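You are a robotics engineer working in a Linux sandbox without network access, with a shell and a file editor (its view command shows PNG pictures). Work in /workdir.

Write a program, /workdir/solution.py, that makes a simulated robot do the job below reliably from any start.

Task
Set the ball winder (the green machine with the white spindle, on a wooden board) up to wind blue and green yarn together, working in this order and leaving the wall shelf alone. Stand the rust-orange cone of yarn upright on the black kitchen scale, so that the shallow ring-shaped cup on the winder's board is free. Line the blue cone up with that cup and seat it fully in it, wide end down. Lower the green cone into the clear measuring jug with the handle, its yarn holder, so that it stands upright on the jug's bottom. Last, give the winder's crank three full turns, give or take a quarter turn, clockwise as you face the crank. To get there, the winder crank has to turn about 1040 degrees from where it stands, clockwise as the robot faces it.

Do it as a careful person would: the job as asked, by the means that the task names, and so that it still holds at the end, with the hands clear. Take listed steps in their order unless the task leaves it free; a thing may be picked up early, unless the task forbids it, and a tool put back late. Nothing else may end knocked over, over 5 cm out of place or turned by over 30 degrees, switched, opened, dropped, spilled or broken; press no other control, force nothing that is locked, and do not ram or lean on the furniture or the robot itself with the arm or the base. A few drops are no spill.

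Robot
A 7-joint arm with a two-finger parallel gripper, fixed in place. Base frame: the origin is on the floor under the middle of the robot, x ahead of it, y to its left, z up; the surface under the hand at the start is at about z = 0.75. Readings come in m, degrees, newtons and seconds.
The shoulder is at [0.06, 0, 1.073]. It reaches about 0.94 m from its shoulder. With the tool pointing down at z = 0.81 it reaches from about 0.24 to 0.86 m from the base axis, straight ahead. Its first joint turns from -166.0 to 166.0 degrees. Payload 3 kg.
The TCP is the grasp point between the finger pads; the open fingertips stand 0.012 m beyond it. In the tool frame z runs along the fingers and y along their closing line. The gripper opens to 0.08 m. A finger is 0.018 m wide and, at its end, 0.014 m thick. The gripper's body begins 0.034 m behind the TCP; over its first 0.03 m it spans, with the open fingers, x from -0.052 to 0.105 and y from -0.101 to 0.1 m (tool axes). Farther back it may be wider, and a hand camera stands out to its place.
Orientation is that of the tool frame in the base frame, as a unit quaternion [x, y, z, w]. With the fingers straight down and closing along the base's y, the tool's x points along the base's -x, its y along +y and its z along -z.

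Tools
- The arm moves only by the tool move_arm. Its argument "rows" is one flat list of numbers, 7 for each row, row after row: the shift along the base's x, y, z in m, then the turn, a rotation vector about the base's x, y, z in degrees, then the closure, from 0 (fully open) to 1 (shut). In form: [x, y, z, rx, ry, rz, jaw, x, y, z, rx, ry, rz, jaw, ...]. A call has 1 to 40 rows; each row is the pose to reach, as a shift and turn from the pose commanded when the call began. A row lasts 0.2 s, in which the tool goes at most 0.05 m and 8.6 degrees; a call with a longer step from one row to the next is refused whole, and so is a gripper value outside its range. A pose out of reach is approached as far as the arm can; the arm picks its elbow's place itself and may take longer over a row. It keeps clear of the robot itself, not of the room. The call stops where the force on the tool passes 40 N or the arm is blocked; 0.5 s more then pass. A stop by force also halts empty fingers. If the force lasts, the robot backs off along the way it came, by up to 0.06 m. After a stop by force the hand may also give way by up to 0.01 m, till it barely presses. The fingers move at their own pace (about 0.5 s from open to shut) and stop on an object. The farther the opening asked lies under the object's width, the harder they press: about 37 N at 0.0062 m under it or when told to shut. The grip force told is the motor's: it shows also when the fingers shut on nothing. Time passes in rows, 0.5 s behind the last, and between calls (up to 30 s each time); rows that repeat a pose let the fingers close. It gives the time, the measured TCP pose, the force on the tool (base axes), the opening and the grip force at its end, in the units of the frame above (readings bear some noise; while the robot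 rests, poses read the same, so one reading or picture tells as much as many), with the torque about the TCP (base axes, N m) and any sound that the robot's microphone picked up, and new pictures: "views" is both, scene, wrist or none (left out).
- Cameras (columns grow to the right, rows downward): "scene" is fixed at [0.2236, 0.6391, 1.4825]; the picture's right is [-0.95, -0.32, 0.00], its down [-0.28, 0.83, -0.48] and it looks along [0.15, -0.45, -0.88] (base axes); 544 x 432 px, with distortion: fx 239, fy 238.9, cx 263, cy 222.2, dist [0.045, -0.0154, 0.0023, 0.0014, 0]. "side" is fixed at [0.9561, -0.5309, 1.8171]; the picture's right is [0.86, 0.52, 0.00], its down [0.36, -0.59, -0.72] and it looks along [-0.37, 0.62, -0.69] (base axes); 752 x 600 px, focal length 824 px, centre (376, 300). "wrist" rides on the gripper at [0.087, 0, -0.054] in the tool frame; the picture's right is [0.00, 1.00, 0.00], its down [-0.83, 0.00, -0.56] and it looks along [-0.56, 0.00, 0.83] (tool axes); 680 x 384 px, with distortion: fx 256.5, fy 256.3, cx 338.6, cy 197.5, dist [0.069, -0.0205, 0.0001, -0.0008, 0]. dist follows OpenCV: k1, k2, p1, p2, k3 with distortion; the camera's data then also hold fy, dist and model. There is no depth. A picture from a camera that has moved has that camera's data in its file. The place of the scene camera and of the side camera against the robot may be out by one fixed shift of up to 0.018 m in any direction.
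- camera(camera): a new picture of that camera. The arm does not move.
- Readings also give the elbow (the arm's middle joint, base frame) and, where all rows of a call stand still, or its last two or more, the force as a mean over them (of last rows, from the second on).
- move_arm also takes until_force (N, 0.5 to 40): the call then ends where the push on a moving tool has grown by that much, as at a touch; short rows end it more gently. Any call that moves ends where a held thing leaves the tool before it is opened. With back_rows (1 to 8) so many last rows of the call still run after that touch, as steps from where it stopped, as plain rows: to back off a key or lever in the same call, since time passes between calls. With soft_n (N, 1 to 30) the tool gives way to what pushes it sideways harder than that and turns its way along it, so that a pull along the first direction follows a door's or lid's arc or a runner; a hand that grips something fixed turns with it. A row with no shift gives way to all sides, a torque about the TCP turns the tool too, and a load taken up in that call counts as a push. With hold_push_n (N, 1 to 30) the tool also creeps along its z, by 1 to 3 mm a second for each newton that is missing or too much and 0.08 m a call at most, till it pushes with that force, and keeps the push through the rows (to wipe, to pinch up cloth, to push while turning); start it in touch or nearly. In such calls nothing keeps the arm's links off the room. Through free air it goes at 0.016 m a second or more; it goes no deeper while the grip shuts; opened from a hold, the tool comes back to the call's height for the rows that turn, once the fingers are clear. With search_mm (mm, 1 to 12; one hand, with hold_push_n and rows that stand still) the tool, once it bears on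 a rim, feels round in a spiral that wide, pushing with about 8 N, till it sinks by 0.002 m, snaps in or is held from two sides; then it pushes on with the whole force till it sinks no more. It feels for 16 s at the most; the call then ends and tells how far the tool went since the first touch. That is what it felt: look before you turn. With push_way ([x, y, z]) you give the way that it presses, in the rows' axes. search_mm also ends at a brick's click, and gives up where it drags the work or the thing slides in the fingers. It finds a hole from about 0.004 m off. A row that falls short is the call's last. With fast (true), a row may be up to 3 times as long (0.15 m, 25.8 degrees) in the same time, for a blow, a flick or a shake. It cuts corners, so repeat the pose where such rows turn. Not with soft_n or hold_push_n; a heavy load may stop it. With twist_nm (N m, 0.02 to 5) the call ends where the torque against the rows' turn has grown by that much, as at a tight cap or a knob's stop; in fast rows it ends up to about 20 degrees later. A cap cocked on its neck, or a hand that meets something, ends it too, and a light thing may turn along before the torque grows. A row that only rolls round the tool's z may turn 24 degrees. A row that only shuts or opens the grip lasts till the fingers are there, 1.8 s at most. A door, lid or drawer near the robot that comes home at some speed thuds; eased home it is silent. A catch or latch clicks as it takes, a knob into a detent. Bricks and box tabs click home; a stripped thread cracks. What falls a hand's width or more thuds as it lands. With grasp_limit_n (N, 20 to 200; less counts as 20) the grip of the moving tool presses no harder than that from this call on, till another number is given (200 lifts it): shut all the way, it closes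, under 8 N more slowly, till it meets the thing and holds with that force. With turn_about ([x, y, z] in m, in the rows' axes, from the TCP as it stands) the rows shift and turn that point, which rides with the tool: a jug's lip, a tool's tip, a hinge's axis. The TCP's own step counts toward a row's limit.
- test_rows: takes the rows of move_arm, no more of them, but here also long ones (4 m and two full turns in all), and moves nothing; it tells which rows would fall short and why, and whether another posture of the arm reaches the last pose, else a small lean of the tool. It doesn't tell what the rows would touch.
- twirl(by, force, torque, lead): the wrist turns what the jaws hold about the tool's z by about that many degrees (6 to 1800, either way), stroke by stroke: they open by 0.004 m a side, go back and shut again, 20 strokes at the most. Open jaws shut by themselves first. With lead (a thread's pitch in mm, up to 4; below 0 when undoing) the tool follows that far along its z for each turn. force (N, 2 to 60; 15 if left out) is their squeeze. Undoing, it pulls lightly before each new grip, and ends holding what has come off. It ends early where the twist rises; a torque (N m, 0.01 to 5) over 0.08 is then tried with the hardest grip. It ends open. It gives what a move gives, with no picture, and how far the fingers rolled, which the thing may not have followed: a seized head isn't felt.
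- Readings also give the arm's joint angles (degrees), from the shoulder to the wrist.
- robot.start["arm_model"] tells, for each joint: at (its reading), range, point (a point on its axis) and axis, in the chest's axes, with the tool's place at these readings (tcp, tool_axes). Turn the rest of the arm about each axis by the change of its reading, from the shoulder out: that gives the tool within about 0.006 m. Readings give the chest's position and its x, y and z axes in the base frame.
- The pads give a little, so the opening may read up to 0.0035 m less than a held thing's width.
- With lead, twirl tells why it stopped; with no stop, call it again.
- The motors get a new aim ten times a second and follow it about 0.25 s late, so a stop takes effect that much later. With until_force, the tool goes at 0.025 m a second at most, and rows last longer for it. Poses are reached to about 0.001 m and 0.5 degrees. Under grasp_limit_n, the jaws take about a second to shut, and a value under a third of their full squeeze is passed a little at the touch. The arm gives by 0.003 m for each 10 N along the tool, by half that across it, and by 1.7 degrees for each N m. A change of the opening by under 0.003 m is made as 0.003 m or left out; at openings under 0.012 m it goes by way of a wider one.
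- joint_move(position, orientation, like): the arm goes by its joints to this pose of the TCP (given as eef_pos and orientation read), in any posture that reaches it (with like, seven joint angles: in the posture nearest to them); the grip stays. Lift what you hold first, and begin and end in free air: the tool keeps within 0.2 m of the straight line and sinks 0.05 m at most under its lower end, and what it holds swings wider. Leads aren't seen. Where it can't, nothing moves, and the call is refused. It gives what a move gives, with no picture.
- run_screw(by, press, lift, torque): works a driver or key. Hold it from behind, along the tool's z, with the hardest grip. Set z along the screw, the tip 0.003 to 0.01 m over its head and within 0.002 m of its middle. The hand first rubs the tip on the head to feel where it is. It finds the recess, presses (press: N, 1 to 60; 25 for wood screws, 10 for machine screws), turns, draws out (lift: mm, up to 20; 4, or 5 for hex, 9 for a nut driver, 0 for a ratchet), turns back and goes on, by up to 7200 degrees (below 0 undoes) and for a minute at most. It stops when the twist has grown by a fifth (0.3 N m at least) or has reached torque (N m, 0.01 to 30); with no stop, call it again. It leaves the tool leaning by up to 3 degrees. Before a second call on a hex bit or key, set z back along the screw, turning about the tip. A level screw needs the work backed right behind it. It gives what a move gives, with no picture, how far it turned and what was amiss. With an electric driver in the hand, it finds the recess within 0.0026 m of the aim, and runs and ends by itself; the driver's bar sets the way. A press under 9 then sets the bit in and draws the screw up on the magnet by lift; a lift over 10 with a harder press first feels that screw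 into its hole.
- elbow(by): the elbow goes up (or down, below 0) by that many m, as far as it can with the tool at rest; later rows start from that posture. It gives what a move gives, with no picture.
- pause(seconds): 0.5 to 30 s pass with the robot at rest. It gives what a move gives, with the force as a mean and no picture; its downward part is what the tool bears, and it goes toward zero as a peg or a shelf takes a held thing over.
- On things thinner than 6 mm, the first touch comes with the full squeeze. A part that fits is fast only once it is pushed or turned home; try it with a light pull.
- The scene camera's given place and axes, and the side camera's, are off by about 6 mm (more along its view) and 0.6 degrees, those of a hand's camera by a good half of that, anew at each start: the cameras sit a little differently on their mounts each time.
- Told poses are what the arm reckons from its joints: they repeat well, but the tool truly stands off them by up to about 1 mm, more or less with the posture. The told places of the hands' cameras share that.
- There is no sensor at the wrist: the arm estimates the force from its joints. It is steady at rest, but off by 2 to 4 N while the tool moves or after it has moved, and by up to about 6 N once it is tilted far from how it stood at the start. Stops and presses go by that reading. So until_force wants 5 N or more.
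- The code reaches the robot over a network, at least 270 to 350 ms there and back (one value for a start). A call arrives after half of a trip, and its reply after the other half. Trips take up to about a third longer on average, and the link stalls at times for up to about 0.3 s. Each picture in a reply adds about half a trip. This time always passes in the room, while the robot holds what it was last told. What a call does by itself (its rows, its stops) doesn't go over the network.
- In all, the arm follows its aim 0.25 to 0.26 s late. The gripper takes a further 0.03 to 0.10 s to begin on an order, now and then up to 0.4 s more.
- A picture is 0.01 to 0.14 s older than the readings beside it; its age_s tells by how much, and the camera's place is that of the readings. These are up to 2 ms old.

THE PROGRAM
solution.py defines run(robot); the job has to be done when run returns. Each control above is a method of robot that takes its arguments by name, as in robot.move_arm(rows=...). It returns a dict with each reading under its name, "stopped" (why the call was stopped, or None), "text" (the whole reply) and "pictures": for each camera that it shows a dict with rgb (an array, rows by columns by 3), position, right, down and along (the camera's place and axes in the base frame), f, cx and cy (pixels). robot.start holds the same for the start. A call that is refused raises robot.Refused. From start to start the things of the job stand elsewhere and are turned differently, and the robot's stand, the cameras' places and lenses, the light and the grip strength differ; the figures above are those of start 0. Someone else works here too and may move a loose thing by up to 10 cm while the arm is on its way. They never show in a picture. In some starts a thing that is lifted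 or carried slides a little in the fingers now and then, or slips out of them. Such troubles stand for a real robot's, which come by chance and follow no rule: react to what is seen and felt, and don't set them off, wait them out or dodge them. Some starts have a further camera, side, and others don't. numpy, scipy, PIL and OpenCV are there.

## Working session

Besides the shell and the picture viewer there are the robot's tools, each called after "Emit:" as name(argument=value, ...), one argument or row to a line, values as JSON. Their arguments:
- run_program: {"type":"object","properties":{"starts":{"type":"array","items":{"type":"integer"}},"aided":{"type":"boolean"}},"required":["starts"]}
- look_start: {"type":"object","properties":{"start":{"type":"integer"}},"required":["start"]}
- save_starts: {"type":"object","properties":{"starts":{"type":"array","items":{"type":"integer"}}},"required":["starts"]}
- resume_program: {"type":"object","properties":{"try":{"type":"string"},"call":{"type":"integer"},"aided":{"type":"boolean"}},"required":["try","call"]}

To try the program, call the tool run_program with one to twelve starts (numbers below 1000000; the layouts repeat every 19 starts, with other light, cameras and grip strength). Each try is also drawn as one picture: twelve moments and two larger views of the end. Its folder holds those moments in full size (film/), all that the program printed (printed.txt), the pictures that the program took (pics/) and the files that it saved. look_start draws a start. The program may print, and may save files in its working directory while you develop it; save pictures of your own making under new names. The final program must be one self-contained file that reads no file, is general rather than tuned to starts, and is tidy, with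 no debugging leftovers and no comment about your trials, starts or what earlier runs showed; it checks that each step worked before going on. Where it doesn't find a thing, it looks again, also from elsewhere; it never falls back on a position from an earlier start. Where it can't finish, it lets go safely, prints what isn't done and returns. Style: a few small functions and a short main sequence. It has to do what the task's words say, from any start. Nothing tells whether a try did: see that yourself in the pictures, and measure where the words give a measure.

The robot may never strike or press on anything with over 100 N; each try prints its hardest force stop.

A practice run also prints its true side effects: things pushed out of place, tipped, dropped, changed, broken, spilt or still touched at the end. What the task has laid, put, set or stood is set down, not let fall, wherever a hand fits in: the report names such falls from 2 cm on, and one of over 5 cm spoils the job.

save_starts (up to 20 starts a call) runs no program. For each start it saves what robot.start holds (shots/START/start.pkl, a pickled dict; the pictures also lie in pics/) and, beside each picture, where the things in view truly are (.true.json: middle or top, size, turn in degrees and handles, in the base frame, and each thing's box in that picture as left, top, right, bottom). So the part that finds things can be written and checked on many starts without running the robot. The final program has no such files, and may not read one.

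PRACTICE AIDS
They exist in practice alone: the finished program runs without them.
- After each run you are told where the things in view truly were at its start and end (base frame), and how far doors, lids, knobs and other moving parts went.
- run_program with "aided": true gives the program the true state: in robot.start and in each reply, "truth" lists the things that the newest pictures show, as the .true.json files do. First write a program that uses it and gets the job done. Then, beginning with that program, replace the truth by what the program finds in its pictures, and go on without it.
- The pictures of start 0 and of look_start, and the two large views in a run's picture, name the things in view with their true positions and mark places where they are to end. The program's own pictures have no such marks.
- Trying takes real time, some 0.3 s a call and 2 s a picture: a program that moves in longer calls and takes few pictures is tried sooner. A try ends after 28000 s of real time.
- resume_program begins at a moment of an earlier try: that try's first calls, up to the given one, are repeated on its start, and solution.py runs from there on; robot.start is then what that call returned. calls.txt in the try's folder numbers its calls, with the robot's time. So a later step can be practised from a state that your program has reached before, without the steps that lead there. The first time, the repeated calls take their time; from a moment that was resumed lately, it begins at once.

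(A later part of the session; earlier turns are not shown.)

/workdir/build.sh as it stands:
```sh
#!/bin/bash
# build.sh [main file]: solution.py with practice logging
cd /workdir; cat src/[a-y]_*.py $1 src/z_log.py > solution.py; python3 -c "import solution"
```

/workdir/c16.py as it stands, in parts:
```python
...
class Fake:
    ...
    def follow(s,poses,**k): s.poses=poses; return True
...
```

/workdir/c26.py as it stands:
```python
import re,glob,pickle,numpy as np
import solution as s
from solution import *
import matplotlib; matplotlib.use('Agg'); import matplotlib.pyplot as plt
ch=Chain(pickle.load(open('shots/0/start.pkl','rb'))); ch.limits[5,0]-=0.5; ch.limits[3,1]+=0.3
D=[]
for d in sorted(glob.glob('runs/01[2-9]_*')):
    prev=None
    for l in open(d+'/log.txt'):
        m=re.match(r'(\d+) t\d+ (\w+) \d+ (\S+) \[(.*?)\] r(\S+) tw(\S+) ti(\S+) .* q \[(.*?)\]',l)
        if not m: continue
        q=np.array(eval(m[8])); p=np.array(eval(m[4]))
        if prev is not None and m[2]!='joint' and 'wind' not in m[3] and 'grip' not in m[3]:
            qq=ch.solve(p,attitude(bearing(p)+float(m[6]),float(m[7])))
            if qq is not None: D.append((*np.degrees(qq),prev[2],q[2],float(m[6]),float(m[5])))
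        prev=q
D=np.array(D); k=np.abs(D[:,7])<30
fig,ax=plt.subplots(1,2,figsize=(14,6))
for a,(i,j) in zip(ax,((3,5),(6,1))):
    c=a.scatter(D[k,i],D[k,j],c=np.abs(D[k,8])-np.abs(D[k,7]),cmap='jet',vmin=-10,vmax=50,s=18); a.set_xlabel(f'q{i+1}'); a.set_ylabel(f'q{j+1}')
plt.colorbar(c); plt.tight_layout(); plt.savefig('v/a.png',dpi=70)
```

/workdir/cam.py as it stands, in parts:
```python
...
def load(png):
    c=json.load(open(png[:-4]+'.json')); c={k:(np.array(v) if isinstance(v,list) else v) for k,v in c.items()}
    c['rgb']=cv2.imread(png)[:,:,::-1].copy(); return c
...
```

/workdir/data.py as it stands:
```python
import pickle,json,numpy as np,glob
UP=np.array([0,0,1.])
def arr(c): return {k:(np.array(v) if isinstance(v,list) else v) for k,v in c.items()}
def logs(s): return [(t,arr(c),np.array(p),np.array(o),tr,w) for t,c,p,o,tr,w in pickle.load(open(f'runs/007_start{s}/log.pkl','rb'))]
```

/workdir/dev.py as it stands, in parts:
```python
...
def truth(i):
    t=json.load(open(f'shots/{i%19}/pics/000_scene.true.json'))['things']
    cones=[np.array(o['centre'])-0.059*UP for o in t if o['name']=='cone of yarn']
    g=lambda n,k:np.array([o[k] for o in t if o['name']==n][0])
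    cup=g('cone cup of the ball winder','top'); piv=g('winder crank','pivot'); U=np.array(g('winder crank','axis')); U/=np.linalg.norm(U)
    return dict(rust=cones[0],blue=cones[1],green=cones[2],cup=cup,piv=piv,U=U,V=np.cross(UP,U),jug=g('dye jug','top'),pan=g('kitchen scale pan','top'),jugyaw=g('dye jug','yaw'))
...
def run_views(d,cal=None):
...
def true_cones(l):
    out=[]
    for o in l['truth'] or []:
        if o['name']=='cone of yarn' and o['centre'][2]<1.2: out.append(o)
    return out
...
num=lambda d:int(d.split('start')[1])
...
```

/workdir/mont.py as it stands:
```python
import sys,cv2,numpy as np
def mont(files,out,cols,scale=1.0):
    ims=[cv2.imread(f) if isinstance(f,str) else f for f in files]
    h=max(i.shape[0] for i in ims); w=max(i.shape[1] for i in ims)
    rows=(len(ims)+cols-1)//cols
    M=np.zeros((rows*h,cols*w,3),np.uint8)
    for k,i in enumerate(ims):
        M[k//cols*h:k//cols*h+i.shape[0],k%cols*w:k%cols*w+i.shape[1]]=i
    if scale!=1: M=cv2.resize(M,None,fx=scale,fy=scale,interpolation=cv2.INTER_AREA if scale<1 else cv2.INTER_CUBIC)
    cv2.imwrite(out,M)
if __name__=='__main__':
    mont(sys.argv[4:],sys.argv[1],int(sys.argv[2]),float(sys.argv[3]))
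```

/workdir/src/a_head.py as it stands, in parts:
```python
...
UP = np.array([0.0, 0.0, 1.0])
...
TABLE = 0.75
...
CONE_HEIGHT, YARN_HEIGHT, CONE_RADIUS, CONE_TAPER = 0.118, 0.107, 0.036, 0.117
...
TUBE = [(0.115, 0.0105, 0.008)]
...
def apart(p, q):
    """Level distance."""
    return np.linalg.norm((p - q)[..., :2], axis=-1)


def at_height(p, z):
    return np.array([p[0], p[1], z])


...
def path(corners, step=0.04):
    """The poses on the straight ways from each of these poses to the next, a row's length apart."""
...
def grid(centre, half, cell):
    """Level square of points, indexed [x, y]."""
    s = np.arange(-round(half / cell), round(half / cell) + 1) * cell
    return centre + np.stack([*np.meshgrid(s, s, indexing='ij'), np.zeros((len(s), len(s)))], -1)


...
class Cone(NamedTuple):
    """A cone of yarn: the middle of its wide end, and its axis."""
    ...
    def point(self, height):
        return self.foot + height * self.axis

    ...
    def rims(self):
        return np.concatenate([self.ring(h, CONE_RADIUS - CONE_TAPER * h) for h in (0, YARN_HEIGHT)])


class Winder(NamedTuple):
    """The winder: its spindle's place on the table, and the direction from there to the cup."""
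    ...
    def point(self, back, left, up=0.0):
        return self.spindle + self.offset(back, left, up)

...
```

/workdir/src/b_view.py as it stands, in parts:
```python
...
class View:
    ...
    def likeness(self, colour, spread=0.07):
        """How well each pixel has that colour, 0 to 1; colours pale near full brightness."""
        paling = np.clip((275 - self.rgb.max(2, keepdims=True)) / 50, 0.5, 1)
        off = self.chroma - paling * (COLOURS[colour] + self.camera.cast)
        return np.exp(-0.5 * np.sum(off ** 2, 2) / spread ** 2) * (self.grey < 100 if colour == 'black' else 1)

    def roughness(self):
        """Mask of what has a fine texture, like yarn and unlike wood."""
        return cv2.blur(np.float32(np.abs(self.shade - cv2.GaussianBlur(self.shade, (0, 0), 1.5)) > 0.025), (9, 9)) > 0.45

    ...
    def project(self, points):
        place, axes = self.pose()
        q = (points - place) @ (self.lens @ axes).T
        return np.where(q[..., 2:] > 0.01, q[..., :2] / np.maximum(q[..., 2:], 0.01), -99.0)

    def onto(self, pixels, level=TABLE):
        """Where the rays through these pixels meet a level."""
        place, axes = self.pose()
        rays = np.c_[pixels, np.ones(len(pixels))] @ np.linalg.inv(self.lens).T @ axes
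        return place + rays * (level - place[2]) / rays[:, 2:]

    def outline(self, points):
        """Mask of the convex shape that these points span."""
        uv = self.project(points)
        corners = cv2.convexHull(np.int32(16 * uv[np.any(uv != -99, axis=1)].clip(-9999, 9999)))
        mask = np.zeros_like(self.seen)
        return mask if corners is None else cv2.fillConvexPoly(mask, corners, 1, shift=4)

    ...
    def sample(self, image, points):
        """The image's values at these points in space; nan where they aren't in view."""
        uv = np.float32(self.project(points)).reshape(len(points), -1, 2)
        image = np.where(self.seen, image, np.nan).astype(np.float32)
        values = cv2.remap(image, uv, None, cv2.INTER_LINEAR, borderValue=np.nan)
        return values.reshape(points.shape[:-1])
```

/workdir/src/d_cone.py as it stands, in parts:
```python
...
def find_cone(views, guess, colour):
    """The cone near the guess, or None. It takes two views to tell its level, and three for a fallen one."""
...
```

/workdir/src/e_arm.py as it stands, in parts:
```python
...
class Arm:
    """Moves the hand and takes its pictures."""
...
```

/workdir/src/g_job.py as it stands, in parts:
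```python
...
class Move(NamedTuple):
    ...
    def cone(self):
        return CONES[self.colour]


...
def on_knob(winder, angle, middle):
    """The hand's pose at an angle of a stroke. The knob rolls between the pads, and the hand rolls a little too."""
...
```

View /workdir/v/a.png

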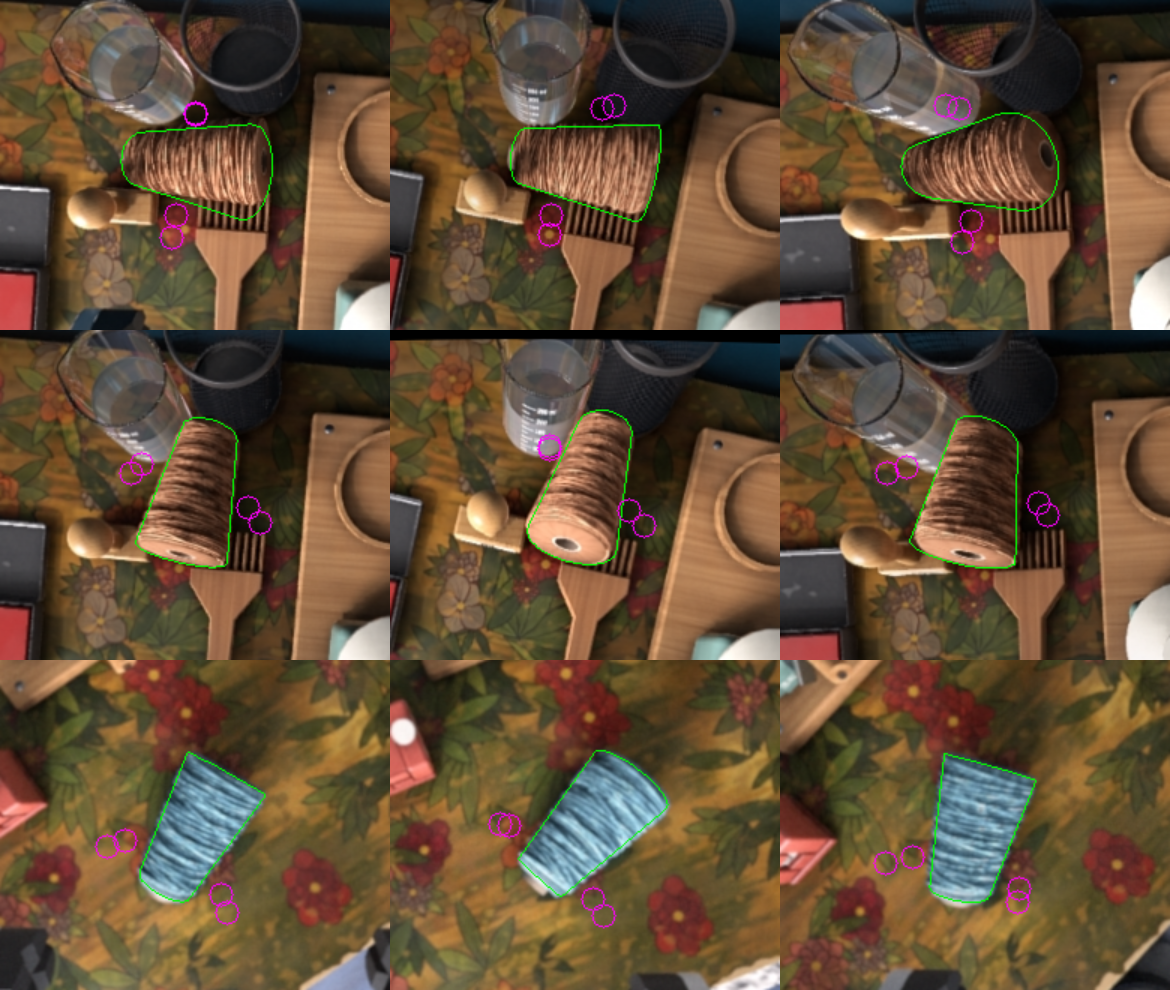

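```bash
cd /workdir; sed -i '/matplotlib/d; /^fig,ax/,$d' c26.py; cat >> c26.py <<'E'
D=D[k]; dr=np.abs(D[:,8])-np.abs(D[:,7])
print('rows q6, cols q4: max drift (count)')
qs=[0,70,100,120,135,145,155,160,165,170,190]
print('      ',*[f'{a:>8}' for a in qs[:-1]])
for a,b in zip([-60,-25,-15,-5,5,15,30,50],[-25,-15,-5,5,15,30,50,180]):
    print(f'{a:>5} ',*[ (lambda m: f'{dr[m].max():4.0f}({m.sum():2d})' if m.any() else '       .')((D[:,5]>=a)&(D[:,5]<b)&(D[:,3]>=c)&(D[:,3]<e)) for c,e in zip(qs,qs[1:])])
print(D[dr>15].round(0).astype(int)[:,[1,3,5,6,7,8,9]])
E
python3 c26.py
```

```text
rows q6, cols q4: max drift (count)
              0       70      100      120      135      145      155      160      165      170
  -60         .        .        .        .        .        .        .        .        .        .
  -25         .        .        .        .   10( 1)    1( 4)        .        .        .        .
  -15         .        .        .    2(12)    8( 6)    8(16)        .        .        .        .
   -5         .        .    9(38)   11(11)   39(19)   72(10)   22(12)   19( 7)   22(15)    4( 9)
    5         .   27(14)   36(32)   54(42)  107(55)   70( 4)   19( 1)    1( 3)    3(10)    1( 2)
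   15    23(42)   37(145)    5( 1)    2( 1)    0( 1)   86(14)    5( 2)   20( 9)    9(10)   24(14)
   30    41(53)   11( 1)    1( 7)    5(31)    2( 3)    1(13)    1( 7)   12( 1)   17(10)   17(14)
   50    10(32)    8(63)    8(34)   13(10)   38(12)   23(11)   26(10)   34(11)   11( 2)   33( 1)
[[  13  125    8 -180   -4   25  180]
 [ -11  138   87    0    8  -46    0]
 [   1  134   13 -208   18   61  190]
 [ -23  169   34  -20   -4  -21   20]
 [  -3  147    2 -180    5  -77  180]
 [   5  136    5 -180   20   44  180]
 [ -19  163    1 -180   -4  -23  180]
 [  47   79   20 -180    8   25  180]
 [  61   61   26 -200   12   35  190]
 [   1  134   13 -208   16   64  190]
 [   1  134   13 -208   15   60  190]
 [   1  134   13 -208   16   61  190]
 [   1  134   13 -208   15   61  190]
 [  -7  158    7  -55   -1  -20  160]
 [  68   48   32 -198  -18   41  190]
 [ -12  174   18 -110   -2  -26  110]
 [  13  124    8 -180   -4   28  180]
 [ -10  155    1 -180   -4  -26  180]
 [  45   91    8 -199   12   35  185]
 [ -41  143   86    0    2  -30    0]
 [  43   76   27 -180   -3   38  180]
 [  55   75   18 -163    1   25  173]
 [ -36  162   73  -48   -1   33   81]
 [ -23  150   53   70    1   24  -70]
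 [   5  137    5 -180    8   24  180]
 [   5  137    5 -180   13   31  180]
 [ -22  166    2 -180   -1  -23  180]
 [ -53  172   50 -115    0  -33  135]
 [ -29  158   70  -49    1   27   82]
 [ -41  143   86    0    2  -31    0]
 [  43   77   27 -180   -4   39  180]
 [ -10  145   16 -130  -23 -108  161]
 [ -10  146   16 -130  -21 -107  161]
 [ -10  146   16 -130  -28 -108  161]
 [ -10  145   16 -130  -26 -109  161]
 [ -10  145   16 -134  -26 -111  162]
 [ -10  146   15 -132  -29 -112  162]
 [  25  139    7  103    0  -20  -33]
 [   1  134   13 -208   14   68  190]
 [  -3  146    8 -119  -23  -93  163]
 [  35   90   21 -180   -2   39  180]
 [  -4  154    7  -57   26   93  160]
 [  65   56   27 -199    4   23  190]
 [   2  141    3 -180   22   61  180]
 [ -41  143   86    0    2  -32    0]
 [   7  142    7  -72   -7  114  160]
 [ -36  163   73  -48    0   34   81]
 [ -17  144   53   30    1   21  -30]
 [  21  112   12 -180   -2   38  180]
 [   1  136    9 -180   28   49  180]
 [  42   99    6 -180    3   30  180]
 [  15  121    9 -180   -5   32  180]
 [  70   46   32 -198    0   41  190]
 [ -43  172   43  -87    0   17  129]
 [ -31  156   55   70    1   24  -70]
 [  33   93   20 -180   -5   39  180]
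 [  43   96    7 -180    1   21  180]
 [   1  135   11 -180   26   57  180]
 [  15  122    9 -180   -4   30  180]
 [  68   49   31 -198   -2   38  190]
 [ -25  162   21 -180    2   22  180]]
```

```bash
cd /workdir; cat dev.py; cat c16.py; cat c24.py; cat ed.py
```

```text
import numpy as np,cv2,pickle,json,glob,sys,time
for f in sorted(glob.glob('/workdir/src/[a-y]_*.py')): exec(compile(open(f).read(),f,'exec'))
from data import logs
from mont import mont
def truth(i):
    t=json.load(open(f'shots/{i%19}/pics/000_scene.true.json'))['things']
    cones=[np.array(o['centre'])-0.059*UP for o in t if o['name']=='cone of yarn']
    g=lambda n,k:np.array([o[k] for o in t if o['name']==n][0])
    cup=g('cone cup of the ball winder','top'); piv=g('winder crank','pivot'); U=np.array(g('winder crank','axis')); U/=np.linalg.norm(U)
    return dict(rust=cones[0],blue=cones[1],green=cones[2],cup=cup,piv=piv,U=U,V=np.cross(UP,U),jug=g('dye jug','top'),pan=g('kitchen scale pan','top'),jugyaw=g('dye jug','yaw'))
def bgr(v): return np.uint8(np.clip(v.rgb,0,255))[:,:,::-1].copy()
def g8(x,lo,hi): return cv2.cvtColor(np.uint8(np.clip((np.nan_to_num(x,nan=lo)-lo)/(hi-lo),0,1)*255),cv2.COLOR_GRAY2BGR)
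np.set_printoptions(suppress=True,linewidth=200,precision=3,legacy='1.25')
import warnings,os; warnings.simplefilter('ignore')
def mkview(l,cam):
    v=View(l['pic'],cam); R=Rot.from_quat(l['q'])
    for side in(-1,1): v.hide(np.array(l['p'])+R.apply((FINGER+(0,l['w']/2,0))*(1,side,1)))
    return v
def run_views(d,cal=None):
    cam=Camera(); L=pickle.load(open(f'runs/{d}/log.pkl','rb'))
    if d[:3]=='007':
        L=[dict(tag=t,pic=c,p=p,q=o,truth=tr,w=w) for t,c,p,o,tr,w in L]; cal=9
    cal=cal or (sum("survey" in l["who"] for l in L[:9]) if "who" in L[0] else 8) or 8
    V=[mkview(l,cam) for l in L]; cam.balance(V[:cal-3])
    f=f'runs/{d}/mount.npy'
    if not os.path.exists(f): cam.calibrate(V[:cal]); np.save(f,cam.mount)
    cam.mount=np.load(f)
    return V,L
def true_cones(l):
    out=[]
    for o in l['truth'] or []:
        if o['name']=='cone of yarn' and o['centre'][2]<1.2: out.append(o)
    return out
SETS=['009_start16']+[f'010_start{s}' for s in(25,28,30,13,14,17,21)]
num=lambda d:int(d.split('start')[1])
def ortho(v,P): return np.uint8(np.nan_to_num(np.dstack([v.sample(v.rgb[...,i],P) for i in(2,1,0)])))

def DEBUG(*a): print(a[0],*[round(float(x),2) for x in a[1:]],end=' | ')
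from dev import *
import dev
dev.DEBUG=lambda *a:None
def room_of(d):
    V,L=run_views(d); V=V[:sum("survey" in l.get("who",["survey"]) for l in L[:8]) or 8]; S=truth(num(d)); w=Winder(at_height(S['piv']+.061*S['U'],TABLE),S['U'])
    ch=Chain(pickle.load(open(f'shots/{num(d)%19}/start.pkl','rb')))
    return Room(ch,V,w,{'scale':S['pan'],'jug':S['jug'],'cup':S['cup'],'rust cone':S['cup'],'blue cone':S['blue'],'green cone':S['green']}),V,S
class Fake:
    slid=0
    def __init__(s,p,t): s.position,s.turn=p,t; s.pose=(p,t)
    def follow(s,poses,**k): s.poses=poses; return True
def draw(d):
    room,V,S=room_of(d); c=.0025
    Q=S['piv']+np.arange(.33,-.4,-c)[:,None,None]*S['U']+np.arange(.7,-.35,-c)[None,:,None]*S['V']; Q[...,2]=TABLE
    im=np.uint8(np.nan_to_num(np.nanmedian([np.dstack([v.sample(v.rgb[...,i],Q) for i in(2,1,0)]) for v in V],0)))
    H=room.under(room.heights(),Q); k=np.clip((H-TABLE)/.1,0,1)[...,None]*.7; im=np.uint8(im*(1-k)+k*np.array([255,0,255]))
    px=lambda p:(int((.7-(p-S['piv'])@S['V'])/c),int((.33-(p-S['piv'])@S['U'])/c))
    for m in (Move('rust', SCALE, 0.04, slanted_grip(room)),Move('blue', WINDER_CUP, 0.011, slanted_grip(room)),Move('green', MEASURING_JUG, 0.014, Grip(0.101, 0), 0, 0.055, 0.012)):
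        cone=Cone(room.places[m.cone.name]); g,(p,t)=choose_grasp(room,m,cone); a=Fake(p,t); t0=time.time()
        mg=room.margin(room.heights(m.cone.name),(p,t)); carry(a,room,m,0)
        hs=room.heights(m.cone.name); ms=[room.margin(hs,q) for q in a.poses]
        print(d[-7:],m.colour,f'ti{g.tilt} pick m{mg*1000:.0f} tw{twist(p,t):.0f}->{twist(*a.poses[-1]):.0f} min m{min(ms)*1000:.0f} {time.time()-t0:.1f}s z',*[int((q[0][2]-g.height-TABLE)*100) for q in a.poses])
        for q in a.poses:
            z=q[0][2]-g.height-TABLE; cv2.circle(im,px(q[0]),4,(0,255,0) if z<.06 else (0,255,255) if z<.09 else (0,0,255),-1)
        room.places[m.cone.name]=room.places[m.target.name]
    return im
if __name__=='__main__': mont([draw(d) for d in sys.argv[1:]],'v/a.png',3)
from dev import *
import dev
dev.DEBUG=lambda *a:None
for d in sys.argv[1:]:
    V,L=run_views(d); res=[]
    for k in range(len(L)-1):
        if L[k]['who'][0]=='look_down' and L[k+1]['who'][0]=='look_down' and 'see_crank' not in L[k]['who']:
            g=V[k].onto(np.array([[338,197.]]))[0]
            o=[o for o in true_cones(L[k]) if apart(np.array(o['centre']),g)<.06 and o['tilt']<3]
            if not o or apart(V[k].told[0],V[k+1].told[0])>.2: continue
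            foot=np.array(o[0]['centre'])-.059*UP; dz=np.arange(-16,13,2)*.001
            s=[locate(V[k:k+2],foot+z*UP,TUBE,.009)[1] for z in dz]
            res.append(f'{dz[np.argmax(s)]*1000:.0f}:{max(s):.2f}/{s[8]:.2f}/{s[0]:.2f}')
    print(d,*res)
def sub(p,*pairs):
    s=open(p).read()
    for a,b in pairs:
        assert s.count(a)==1,(p,a,s.count(a))
        s=s.replace(a,b)
    open(p,'w').write(s)
def block(p,a,b,new):
    s=open(p).read(); i=s.index(a); j=s.index(b,i); open(p,'w').write(s[:i]+new+s[j:])
```

```bash
cd /workdir; cat > c27.py <<'E'
from dev import *
import dev
dev.DEBUG=lambda *a:None
def groups(d):
    V,L=run_views(d); k=0
    while k<len(L)-1:
        if L[k]['who'][0]=='look_down' and L[k+1]['who'][0]=='look_down' and 'see_crank' not in L[k]['who']:
            g=V[k].onto(np.array([[338,197.]]))[0]
            o=[o for o in true_cones(L[k]) if apart(np.array(o['centre']),g)<.06 and o['tilt']<35]
            if o and .1<apart(V[k].told[0],V[k+1].told[0])<.16:
                c=np.array(o[0]['centre'])
                col=max(('rust','blue','green'),key=lambda col:np.nanmean(V[k].sample(V[k].likeness(col),grid(c+.03*UP,.015,.003))))
                yield V[k:k+2],o[0],col,k; k+=1
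        k+=1
def lean_fit(views,cone,colour,mode):
    top=cone.point(TUBE[0][0])
    def shape(x):
        axis=Rot.from_rotvec([-x[1],x[0],0]).apply(UP); return Cone(top-TUBE[0][0]*axis+CONE_RADIUS*np.hypot(*x)*UP,axis)
    if mode==0:
        yarn=[np.clip(6*v.likeness(colour)*v.roughness()-1,-1,1)*v.seen for v in views]
    else:
        yarn=[np.clip(3*v.likeness(colour,.09)-1,-1,1)*v.seen for v in views]
    f=lambda x:-sum(np.vdot(i,v.outline(shape(x).rims())) for v,i in zip(views,yarn))
    r=optimize.minimize(f,np.zeros(2),method='Nelder-Mead',options={'initial_simplex':[[0,0],[.1,0],[0,.1]],'maxfev':80})
    return shape(r.x)
if __name__=='__main__':
  for d in sorted(os.path.basename(p) for p in glob.glob('runs/01[2-9]_*')):
    out=[]
    for views,o,col,k in groups(d):
        c=find_cone(views,at_height(o['centre'],TABLE),col)
        if c is None: out.append(f'{col[0]}{k} none t{o["tilt"]}'); continue
        out.append(f'{col[0]}{k}z{o["centre"][2]*1000-809:.0f}'+(f'T{o["tilt"]}' if o['tilt'] else '')+':'+'/'.join(f'{lean_fit(views,c,col,m).tilt:.0f}' for m in (0,1)))
    print(d,*out)
E
python3 c27.py
```

```text
012_start10 r9z16:9/21 r15z18:1/1 b18z0:2/1 b24z16:1/2 g27z0:1/1 g32z0:0/1 g37z0:0/1 g43z4:3/4
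013_start1 r9z16:14/21 r15z18:2/1 b18z0:0/0 b23z0:1/1 b42z0:1/1 b48z16:1/1 b52z16:0/1 b56z16:1/1
013_start10 r9z16:13/21 r15z18:1/1 b18z0:1/2 b24z16:2/2 b28z16:3/1 b32z16:2/2 b36z16:1/1 b40z16:2/2 b44z16:2/2 b48z16:2/2
013_start14 r9z16:13/23 r13z16:13/22 r17z16:12/22 r21z16:12/22 r25z16:11/23 r29z16:12/21 r33z16:12/22 r37z16:12/22
014_start0 r9z16:13/20 r15z18:2/2 b18z0:1/1 b24z16:2/2 g27z0:1/1 g33z4:4/3
014_start11 r8z16:13/21 r14z18:2/2 b17z0:1/1 b23z16:1/1 g26z0:1/1 g32z4:2/2
014_start17 r7z16:12/21 r12z20T15:17/47
015_start10 r9z16:9/21 r15z18:1/1 b18z0:1/1 b24z16:2/2 g33z4:4/4
015_start14 r9z16:13/22 r17z18:1/1 r21z18:1/2 r27z18:2/2 b30z0:0/0 b36z16:1/1 g45z4:3/3
015_start17 r7z16:12/21
016_start10 b16z0:1/1
017_start2 r9z16:12/21 r15z18:1/1 b18z0:1/1 b23z6T12:12/12 b29z19T6:5/5 g32z0:0/0 g38z4:3/2
017_start3 r8z16:13/21 r14z18:2/2 b17z0:1/1 g34z4:4/3
017_start4 r9z16:10/21 r15z18:1/1 b18z0:1/1 b21z0:1/1 b24z0:1/1 b27z0:1/1 b30z0:1/1 b33z0:1/1 b36z0:1/1 b39z0:1/1
017_start5 r9z16:13/22 r15z18:1/1 b18z0:0/0 b24z16:0/0 g27z0:1/1 g33z0:0/0 g39z4:3/2
017_start6 r9z16:11/19 r15z18:1/1 b18z0:1/1 b24z16:1/1 g27z0:0/2 g33z4:3/2
017_start7 r9z16:12/22 r15z18:2/2 b18z0:0/0 b22z0:1/1 b28z16:1/1 g31z0:1/1 g37z4:2/2
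```

```bash
cd /workdir; cat > c28.py <<'E'
from c27 import *
ims=[]
for d,kk in (('017_start2',9),('017_start5',9),('014_start17',12)):
    for views,o,col,k in groups(d):
        if k!=kk: continue
        c=find_cone(views,at_height(o['centre'],TABLE),col); l=lean_fit(views,c,col,0)
        for v in views:
            x,y=np.int32(v.project(c.point(.07))).clip((90,90),(590,294)); cut=lambda im:cv2.resize(im[y-90:y+90,x-90:x+90],None,fx=1.6,fy=1.6)
            im=bgr(v)
            for q,cl in((c,(0,255,0)),(l,(255,0,255))): cv2.drawContours(im,cv2.findContours(v.outline(q.rims()),0,1)[0],-1,cl,1)
            ims+=[cut(im),cut(g8(np.clip(6*v.likeness(col)*v.roughness()-1,-1,1),-1,1))]
mont(ims,'v/a.png',4)
E
python3 c28.py
```

```text
(no output)
```

View /workdir/v/a.png

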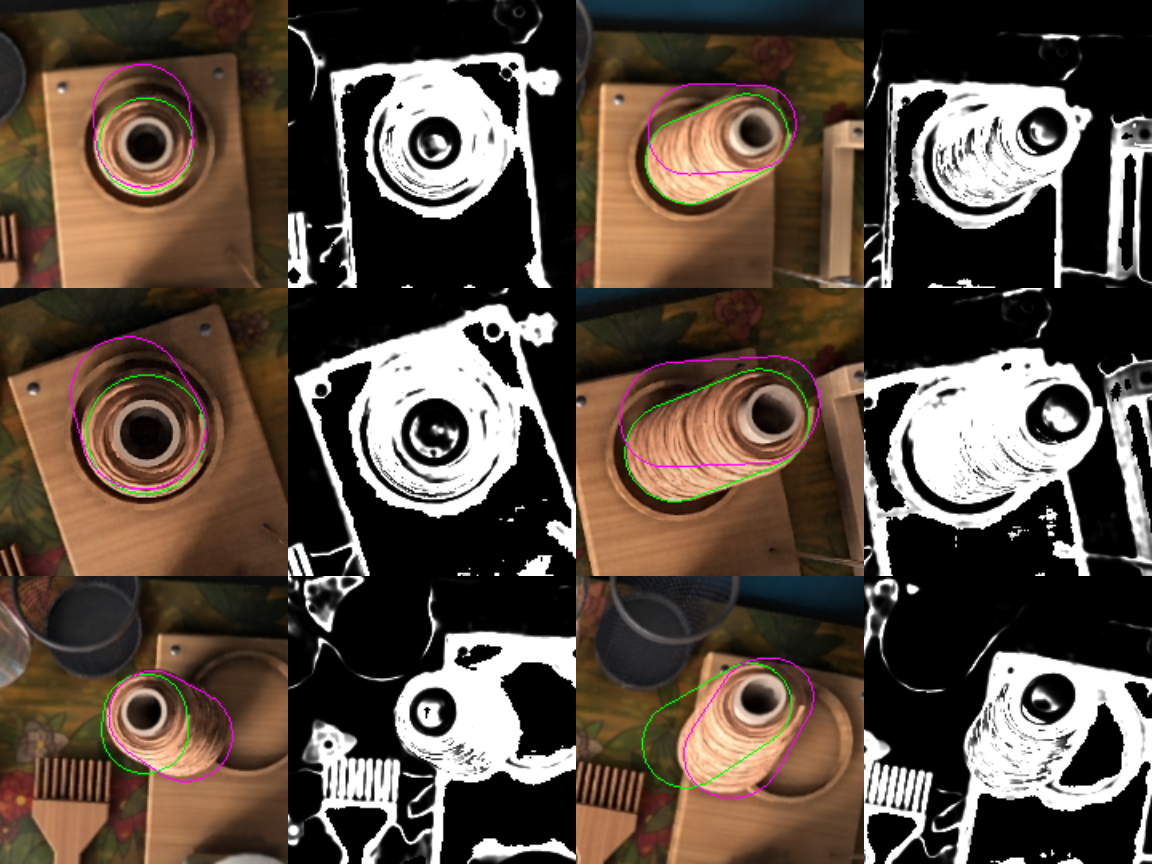

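```bash
cd /workdir; cat > c29.py <<'E'
from dev import *
import re
for d in sys.argv[1:]:
    S=truth(num(d)); print(d); rows=[]
    for l in open(f'runs/{d}/log.txt'):
        m=re.match(r'(\d+) t\d+ (\w+) (\d+) (\S+) \[(.*?)\] r(\S+) tw(\S+) ti(\S+) w (\S+) F \[(.*?)\] q \[(.*?)\](.*)',l)
        if m and m[4].startswith('wind'):
            p=np.array(eval(m[5]))-S['piv']; F=np.array(eval(m[10])); u,v=p@S['U'],p@S['V']
            rows.append(f'{m[1]} n{m[3]} u{u*1000:.0f} a{np.degrees(np.arctan2(-v,p[2]))%360:.0f} r{np.hypot(v,p[2])*1000:.0f} z{(p[2]+S["piv"][2]-TABLE)*1000:.0f} w{float(m[9])*1000:.1f} F{F@S["U"]:.0f},{F@S["V"]:.0f},{F[2]:.0f} '+m[12].strip()[:16])
    for i,r in enumerate(rows):
        if any('stopped' in x for x in rows[i:i+3]) or (len(sys.argv)==2 and i<18): print('  ',r)
E
python3 c29.py 017_start6; python3 c29.py 017_start3 017_start5 017_start7 015_start10 015_start14 012_start10; grep -h "knob\|crank [0-9]" runs/017_start3/log.txt | uniq | tail -12
```

```text
017_start6
   110 n4 u-64 a39 r43 z91 w29.8 F1,-1,1 
   111 n7 u-64 a83 r38 z63 w15.6 F-2,-2,4 
   112 n4 u-64 a83 r38 z63 w25.7 F-2,-1,-0 
   113 n7 u-64 a128 r39 z34 w15.6 F1,-4,2 
   114 n4 u-64 a129 r35 z36 w25.7 F0,-2,-0 
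   115 n7 u-64 a173 r38 z20 w15.6 F4,-5,-8 
   116 n4 u-64 a178 r29 z29 w25.7 F-0,-1,1 
   117 n7 u-64 a220 r33 z33 w15.6 F-1,-5,-2 
   118 n4 u-64 a223 r38 z30 w25.7 F-0,0,0 
   119 n7 u-64 a270 r36 z58 w15.6 F-2,0,-1 
   120 n4 u-64 a265 r37 z55 w25.7 F2,-2,0 
   121 n7 u-64 a314 r42 z87 w15.6 F-0,-1,-3 
   122 n4 u-64 a310 r38 z82 w25.7 F-1,1,0 
   123 n7 u-64 a352 r44 z102 w15.6 F-2,4,4 
   124 n4 u-64 a357 r40 z98 w25.8 F-1,-1,-0 
   125 n7 u-63 a33 r40 z92 w15.8 F-1,3,2 
   126 n4 u-64 a34 r43 z94 w25.8 F-2,0,-0 
   127 n7 u-64 a80 r39 z65 w15.6 F-1,-1,2 
017_start3
   119 n7 u-64 a121 r39 z38 w15.8 F2,-5,-0 
   120 n4 u-65 a124 r34 z39 w26.6 F-0,-3,-5 
   121 n7 u-65 a119 r39 z39 w15.8 F4,-6,-1 stopped in row 1
   148 n7 u-64 a112 r38 z44 w15.8 F3,-3,2 
   149 n4 u-64 a111 r34 z46 w26.2 F1,-1,-3 
   150 n7 u-65 a149 r42 z22 w15.8 F-2,4,-1 stopped in row 7
   179 n7 u-64 a118 r38 z40 w15.8 F-0,-5,-0 
   180 n4 u-64 a121 r35 z40 w26.9 F-0,-7,-4 
   181 n7 u-64 a149 r44 z20 w14.8 F2,-1,-1 stopped in row 6
017_start5
   143 n4 u-63 a116 r34 z43 w25.6 F-2,-0,1 
   144 n7 u-64 a161 r40 z20 w15.8 F6,-12,-7 
   145 n4 u-64 a161 r38 z22 w25.9 F-0,1,4 stopped in row 1
017_start7
   122 n7 u-66 a126 r39 z35 w15.8 F-3,-4,2 
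   123 n4 u-65 a129 r35 z36 w26.3 F-2,-2,-2 
   124 n7 u-66 a125 r39 z36 w15.8 F2,-9,-1 stopped in row 1
015_start10
   121 n4 u-63 a122 r36 z39 w25.5 F0,0,-2 
   122 n7 u-65 a168 r38 z21 w15.7 F6,-10,-5 
   123 n4 u-65 a167 r37 z22 w25.8 F2,-0,2 stopped in row 1
   148 n7 u-65 a115 r38 z42 w15.7 F-1,-3,2 
   149 n4 u-65 a116 r34 z43 w25.8 F1,1,-1 
   150 n7 u-65 a154 r41 z21 w15.7 F1,-0,-0 stopped in row 7
   187 n7 u-64 a338 r43 z98 w15.7 F0,4,-2 
   188 n4 u-64 a339 r40 z95 w25.5 F1,2,-4 
   189 n7 u-64 a337 r41 z96 w15.7 F1,0,-3 stopped in row 2
015_start14
   165 n4 u-67 a114 r36 z43 w25.6 F3,-2,1 
   166 n7 u-66 a156 r42 z20 w15.8 F5,-14,-5 
   167 n4 u-67 a156 r40 z21 w25.6 F2,-3,4 stopped in row 1
012_start10
   170 n4 u-65 a118 r34 z42 w25.5 F0,2,-1 
   171 n7 u-65 a162 r40 z20 w15.7 F1,-8,-3 
   172 n4 u-65 a162 r39 z21 w25.5 F2,2,2 stopped in row 1
      crank 40.0
        . knob 37.0 0.53 0.38
      crank 115.9
        . knob 118.0 0.48 0.43
      crank 503.5
        . knob 144.0 0.56 0.18
      crank 856.1
        . knob 134.0 0.66 0.19
      crank 1091.4
        . knob 16.0 0.44 0.21
```

```bash
cd /workdir; sed -n '143,146p' runs/017_start5/calls.txt | cut -c1-900; grep -E '^14[2-6] ' runs/017_start5/log.txt | cut -c1-250; ls runs/017_start5; grep -n "crank\|winder" -A3 shots/5/pics/000_scene.true.json | head -5; python3 -c "
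import json
for o in json.load(open('shots/5/pics/000_scene.true.json'))['things']:
    if 'winder' in o['name']: print({k:v for k,v in o.items() if k!='box'})"
```

```text
143 309.7 s move_arm
144 312.4 s move_arm
145 314.0 s move_arm
146 315.8 s move_arm
142 t308 move_ 7 wind/turn_crank [0.689, 0.174, 0.791] r0.65 tw30 ti20 w 0.0158 F [0.4, -2.0, 4.7] q [3, 41, 10, 106, 37, 31, -63]  
143 t310 move_ 4 wind/turn_crank [0.687, 0.177, 0.793] r0.65 tw30 ti20 w 0.0256 F [-1.0, -1.5, 0.6] q [7, 39, 8, 110, 34, 23, -62]  
144 t312 move_ 7 wind/turn_crank [0.674, 0.188, 0.77] r0.64 tw28 ti20 w 0.0158 F [12.7, -4.9, -6.6] q [3, 42, 12, 108, 38, 28, -64]  
145 t314 move_ 4 wind/turn_crank [0.674, 0.189, 0.772] r0.64 tw28 ti20 w 0.0259 F [-0.6, 0.3, 3.7] q [3, 42, 12, 108, 38, 28, -64] stopped in row 1: the force on the tool changed by as much as was asked; the com 
146 t316 move_ 4 grip/wind/turn_crank [0.673, 0.19, 0.773] r0.64 tw28 ti20 w 0.0295 F [-2.8, 1.0, 5.2] q [3, 42, 12, 108, 38, 28, -64]  
calls.txt
film
film.png
log.pkl
log.txt
mount.npy
pics
printed.txt
solution.py
1:{"time_s": 0.0, "things": [{"name": "cone of yarn", "centre": [0.859, 0.392, 0.825], "size": [0.072, 0.072, 0.118], "yaw": -45.0, "tilt": 0, "foot_top_z": [0.766, 0.884], "box": [179, 156, 204, 190]}, {"name": "kitchen scale pan", "top": [0.338, 0.663, 0.768], "size": [0.146, 0.14], "yaw": -45.0}, {"name": "cone of yarn", "centre": [0.444, 0.044, 0.809], "size": [0.072, 0.072, 0.118], "yaw": -115.0, "tilt": 0, "foot_top_z": [0.75, 0.868], "box": [323, 169, 348, 202]}, {"name": "cone cup of the ball winder", "top": [0.859, 0.392, 0.766], "size": [0.086, 0.086], "yaw": -45.0}, {"name": "cone of yarn", "centre": [0.371, 0.244, 0.809], "size": [0.072, 0.072, 0.118], "yaw": 52.0, "tilt": 0, "foot_top_z": [0.75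, 0.868], "box": [306, 210, 334, 246]}, {"name": "dye jug", "top": [0.233, 0.316, 0.754], "size": [0.072, 0.072], "yaw": 172.0}, {"name": "winder crank", "centre": [0.689, 0.196, 0.83], "handles": [[0.685, 0.184, 0.837]], "moves": "turns", "axis": [0.71, 0.71, 0.0], "pivot": [0.71, 0.243, 0.808], "now": 40.0, "shut_open": [0.0, 360.0], "box": [247, 163, 267, 178]}, {"name": "counter key", "centre": [0.578, 0.27, 0.807], "handles": [[0.578, 0.27, 0.811]], "moves": "slides", "axis": [0.0, 0.0, -1.0], "now": -0.0, "shut_open": [0.0, 0.005]}, {"name": "measuring jug", "centre": [0.218, 0.318, 0.822], "size": [0.173, 0.12, 0.145], "yaw": 172.0, "tilt": 0, "foot_top_z": [0.75, 0.895], "handles": [[0.139, 0.33, 0.83]], "box": [325, 233, 402, 308]}, {"name": "number wheel", "centre": [0.56, 0.283, 0.777], "moves": "turns", "axis": [-0.71, 0.71, 0.0], "pivot": [0.563, 0.28, 0.777], "now": -0.0, "shut_open": [0.0, 360.0], "box": [266, 211, 271, 217]}, {"name": "row counter", "centre": [0.566, 0.283, 0.775], "size": [0.056, 0.06, 0.05], "yaw": -45.0, "tilt": 0, "foot_top_z": [0.75, 0.8], "box": [259, 197, 276, 217]}]}
{'name': 'cone cup of the ball winder', 'top': [0.859, 0.392, 0.766], 'size': [0.086, 0.086], 'yaw': -45.0}
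{'name': 'winder crank', 'centre': [0.689, 0.196, 0.83], 'handles': [[0.685, 0.184, 0.837]], 'moves': 'turns', 'axis': [0.71, 0.71, 0.0], 'pivot': [0.71, 0.243, 0.808], 'now': 40.0, 'shut_open': [0.0, 360.0]}
```

```bash
cd /workdir; cat > exp_crank.py <<'E'

def run(robot):
    arm=Arm(robot); U=np.array([.70711,.70711,0]); piv=np.array([.71,.243,.808])
    w=Winder(at_height(piv+.061*U,TABLE),U); V=np.cross(UP,U)
    def ang():
        r=robot.camera(camera='wrist'); return [o['now'] for o in r['truth'] if o['name']=='winder crank'][0]
    def show(tag,goal,ok):
        d=(arm.position-goal[0])*1000; e=(arm.turn*goal[1].inv()).as_rotvec(degrees=True); F=np.array(SPY.last['wrist_force']); T=np.array(SPY.last['wrist_torque'])
        print(tag,ok,f'z{(goal[0][2]-TABLE)*1000:.0f} dev {d@U:.1f},{d@V:.1f},{d[2]:.1f} rot {e@U:.1f},{e@V:.1f},{e[2]:.1f} F {F@U:.0f},{F@V:.0f},{F[2]:.0f} T {T@U:.1f},{T@V:.1f},{T[2]:.1f} w{arm.width*1000:.1f} crank',ang())
    arm.opening=.026; a=ang()
    ends=a+np.arange(10)*45.
    arm.follow([on_knob(w,a,a+22)])
    for first,last in zip(ends,ends[1:]):
        stroke = [on_knob(w, a, (first + last) / 2) for a in np.linspace(first, last, 5)]
        arm.opening = 0.0135
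        show(f'{last%360:.0f}',stroke[-1],arm.follow(stroke[:1] + stroke, until_force=25))
        arm.opening = 0.026; g=on_knob(w, last, 1.5 * last - 0.5 * first)
        show('  open',g,arm.follow([arm.pose, g], until_force=25))
E
./build.sh exp_crank.py
```

```text
(no output)
```

Emit:
resume_program(
  try="017_start5",
  call=141,
  aided=true,
)

```text
start 5: the program ran to its end; ended at 362 s after 38 calls; force stops 1, the hardest at 40 N; side effects: none; picture: runs/018_start5/film.png
truly, at the start (base frame, m): cone of yarn middle [0.859, 0.392, 0.825], turned -45.0 degrees; kitchen scale pan top [0.338, 0.663, 0.768], turned -45.0 degrees; cone of yarn middle [0.444, 0.044, 0.809], turned -115.0 degrees; cone cup of the ball winder top [0.859, 0.392, 0.766], turned -45.0 degrees; cone of yarn middle [0.371, 0.244, 0.809], turned 52.0 degrees; dye jug top [0.233, 0.316, 0.754], turned 172.0 degrees; winder crank middle [0.689, 0.196, 0.83], turned to 40.0 degrees (shut 0.0, open 360.0); counter key middle [0.578, 0.27, 0.807], slid to -0.0 (shut 0.0, open 0.005); measuring jug middle [0.218, 0.318, 0.822], turned 172.0 degrees; number wheel middle [0.56, 0.283, 0.777], turned to -0.0 degrees (shut 0.0, open 360.0); row counter middle [0.566, 0.283, 0.775], turned -45.0 degrees
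truly, at the end (base frame, m): cone of yarn middle [0.339, 0.662, 0.827], turned -13.0 degrees; kitchen scale pan top [0.338, 0.663, 0.768], turned -45.0 degrees; cone of yarn middle [0.858, 0.396, 0.825], turned -6.0 degrees; cone cup of the ball winder top [0.859, 0.392, 0.766], turned -45.0 degrees; cone of yarn middle [0.233, 0.316, 0.813], turned 19.0 degrees; dye jug top [0.233, 0.317, 0.754], turned 171.0 degrees; winder crank middle [0.694, 0.191, 0.795], turned to 837.1 degrees (shut 0.0, open 360.0); winder spindle middle [0.753, 0.286, 0.838], turned to 4185.7 degrees (shut 0.0, open 360.0); counter key middle [0.578, 0.27, 0.807], slid to -0.0 (shut 0.0, open 0.005); row counter middle [0.566, 0.283, 0.775], turned -45.0 degrees; number wheel middle [0.56, 0.283, 0.777], turned to -0.0 degrees (shut 0.0, open 360.0); lap loom middle [0.933, 0.141, 0.767], turned -45.0 degrees; weaving comb middle [0.672, 0.403, 0.755], turned -45.0 degrees; yellow weft row middle [0.942, 0.15, 0.781], slid to 0.06 (shut 0.0, open 0.09); rubber stamp middle [0.643, 0.516, 0.789], turned -45.0 degrees; pen pot middle [0.813, 0.53, 0.799], turned -45.0 degrees
truly, parts that move: winder crank turns from 0 (shut) to 360 (open) degrees: 40 at the start, 40 to 837.3 on the way, 837.1 at the end; counter key slides from 0 (shut) to 5 (open) mm: -0 at the start, -0 to -0 on the way, -0 at the end; number wheel turns from 0 (shut) to 360 (open) degrees: -0 at the start, -0 to -0 on the way, -0 at the end; kitchen scale tare button slides from 0 (shut) to 2 (open) mm: -0 at the start, -0 to -0 on the way, -0 at the end; winder spindle turns from 0 (shut) to 360 (open) degrees: 200 at the start, 200 to 4186.5 on the way, 4185.7 at the end; carder feed roller turns from 0 (shut)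 to 360 (open) degrees: 0 at the start, 0 to 0 on the way, 0 at the end; yellow weft row slides from 0 (shut) to 90 (open) mm: 60 at the start, 60 to 60 on the way, 60 at the end
118 True z41 dev -0.1,-0.4,2.4 rot 0.1,-0.1,-0.1 F -3,1,6 T 0.3,-0.0,0.2 w15.8 crank 475.0
  open True z46 dev -0.3,0.3,-2.2 rot -0.0,-0.1,0.1 F -1,-0,-0 T 0.1,-0.3,-0.0 w25.6 crank 475.0
163 True z25 dev -0.4,-2.2,-3.0 rot 0.0,0.4,-0.1 F 2,-7,-2 T 0.2,-0.1,0.1 w15.8 crank 517.8
  open True z25 dev 1.0,2.3,3.5 rot 0.1,-0.2,0.2 F -2,-1,-0 T -0.1,-0.2,-0.1 w25.9 crank 519.1
208 True z28 dev 0.0,-1.0,-1.3 rot -0.1,-0.2,-0.1 F -1,-3,-1 T 0.1,-0.2,-0.1 w15.8 crank 565.4
  open True z25 dev -0.4,1.2,0.4 rot -0.2,0.4,-0.0 F -2,1,0 T 0.0,-0.0,-0.1 w25.9 crank 565.5
253 True z52 dev -0.3,0.5,-0.7 rot 0.4,0.1,-0.0 F -2,2,-5 T 0.0,-0.3,-0.1 w15.5 crank 612.1
  open True z47 dev 0.6,-0.4,1.6 rot -0.4,-0.3,0.2 F -0,1,0 T -0.0,-0.1,0.0 w25.6 crank 612.1
298 True z81 dev 0.7,1.7,-1.7 rot 0.3,-0.1,0.2 F 2,3,-1 T 0.1,-0.3,-0.2 w15.8 crank 652.8
  open True z76 dev -0.3,-2.0,1.6 rot -0.3,-0.0,-0.2 F -2,0,0 T 0.1,-0.3,-0.1 w25.6 crank 652.8
343 True z100 dev -0.2,4.3,2.1 rot 0.2,0.3,0.3 F -4,9,6 T 0.0,0.1,-0.1 w15.5 crank 695.0
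  open True z98 dev -0.4,-3.9,-1.9 rot -0.0,-0.2,-0.1 F -1,3,3 T -0.2,0.0,0.0 w26.6 crank 701.9
28 True z94 dev 0.1,1.1,-0.0 rot 0.2,-0.2,-0.1 F -1,4,3 T 0.1,0.1,0.0 w15.8 crank 747.5
  open True z97 dev 0.4,-1.3,-0.1 rot -0.1,0.2,0.1 F -2,0,-0 T 0.0,-0.3,-0.0 w25.6 crank 747.6
73 True z69 dev 0.1,0.3,0.7 rot 0.0,-0.2,0.0 F 3,0,4 T 0.0,0.1,0.0 w15.8 crank 793.4
  open True z75 dev -0.8,-0.0,-0.5 rot -0.0,0.1,-0.0 F -2,-1,0 T 0.2,-0.1,0.0 w25.6 crank 793.4
118 True z41 dev -0.3,0.1,1.4 rot 0.2,-0.1,0.0 F -7,2,5 T 0.2,-0.1,0.2 w15.5 crank 837.3
  open True z46 dev 0.3,-0.2,-1.8 rot -0.4,-0.1,0.0 F 0,0,1 T 0.0,0.1,0.0 w25.6 crank 837.1
calls 38 pics 19 clock 361.5 cpu 1
```

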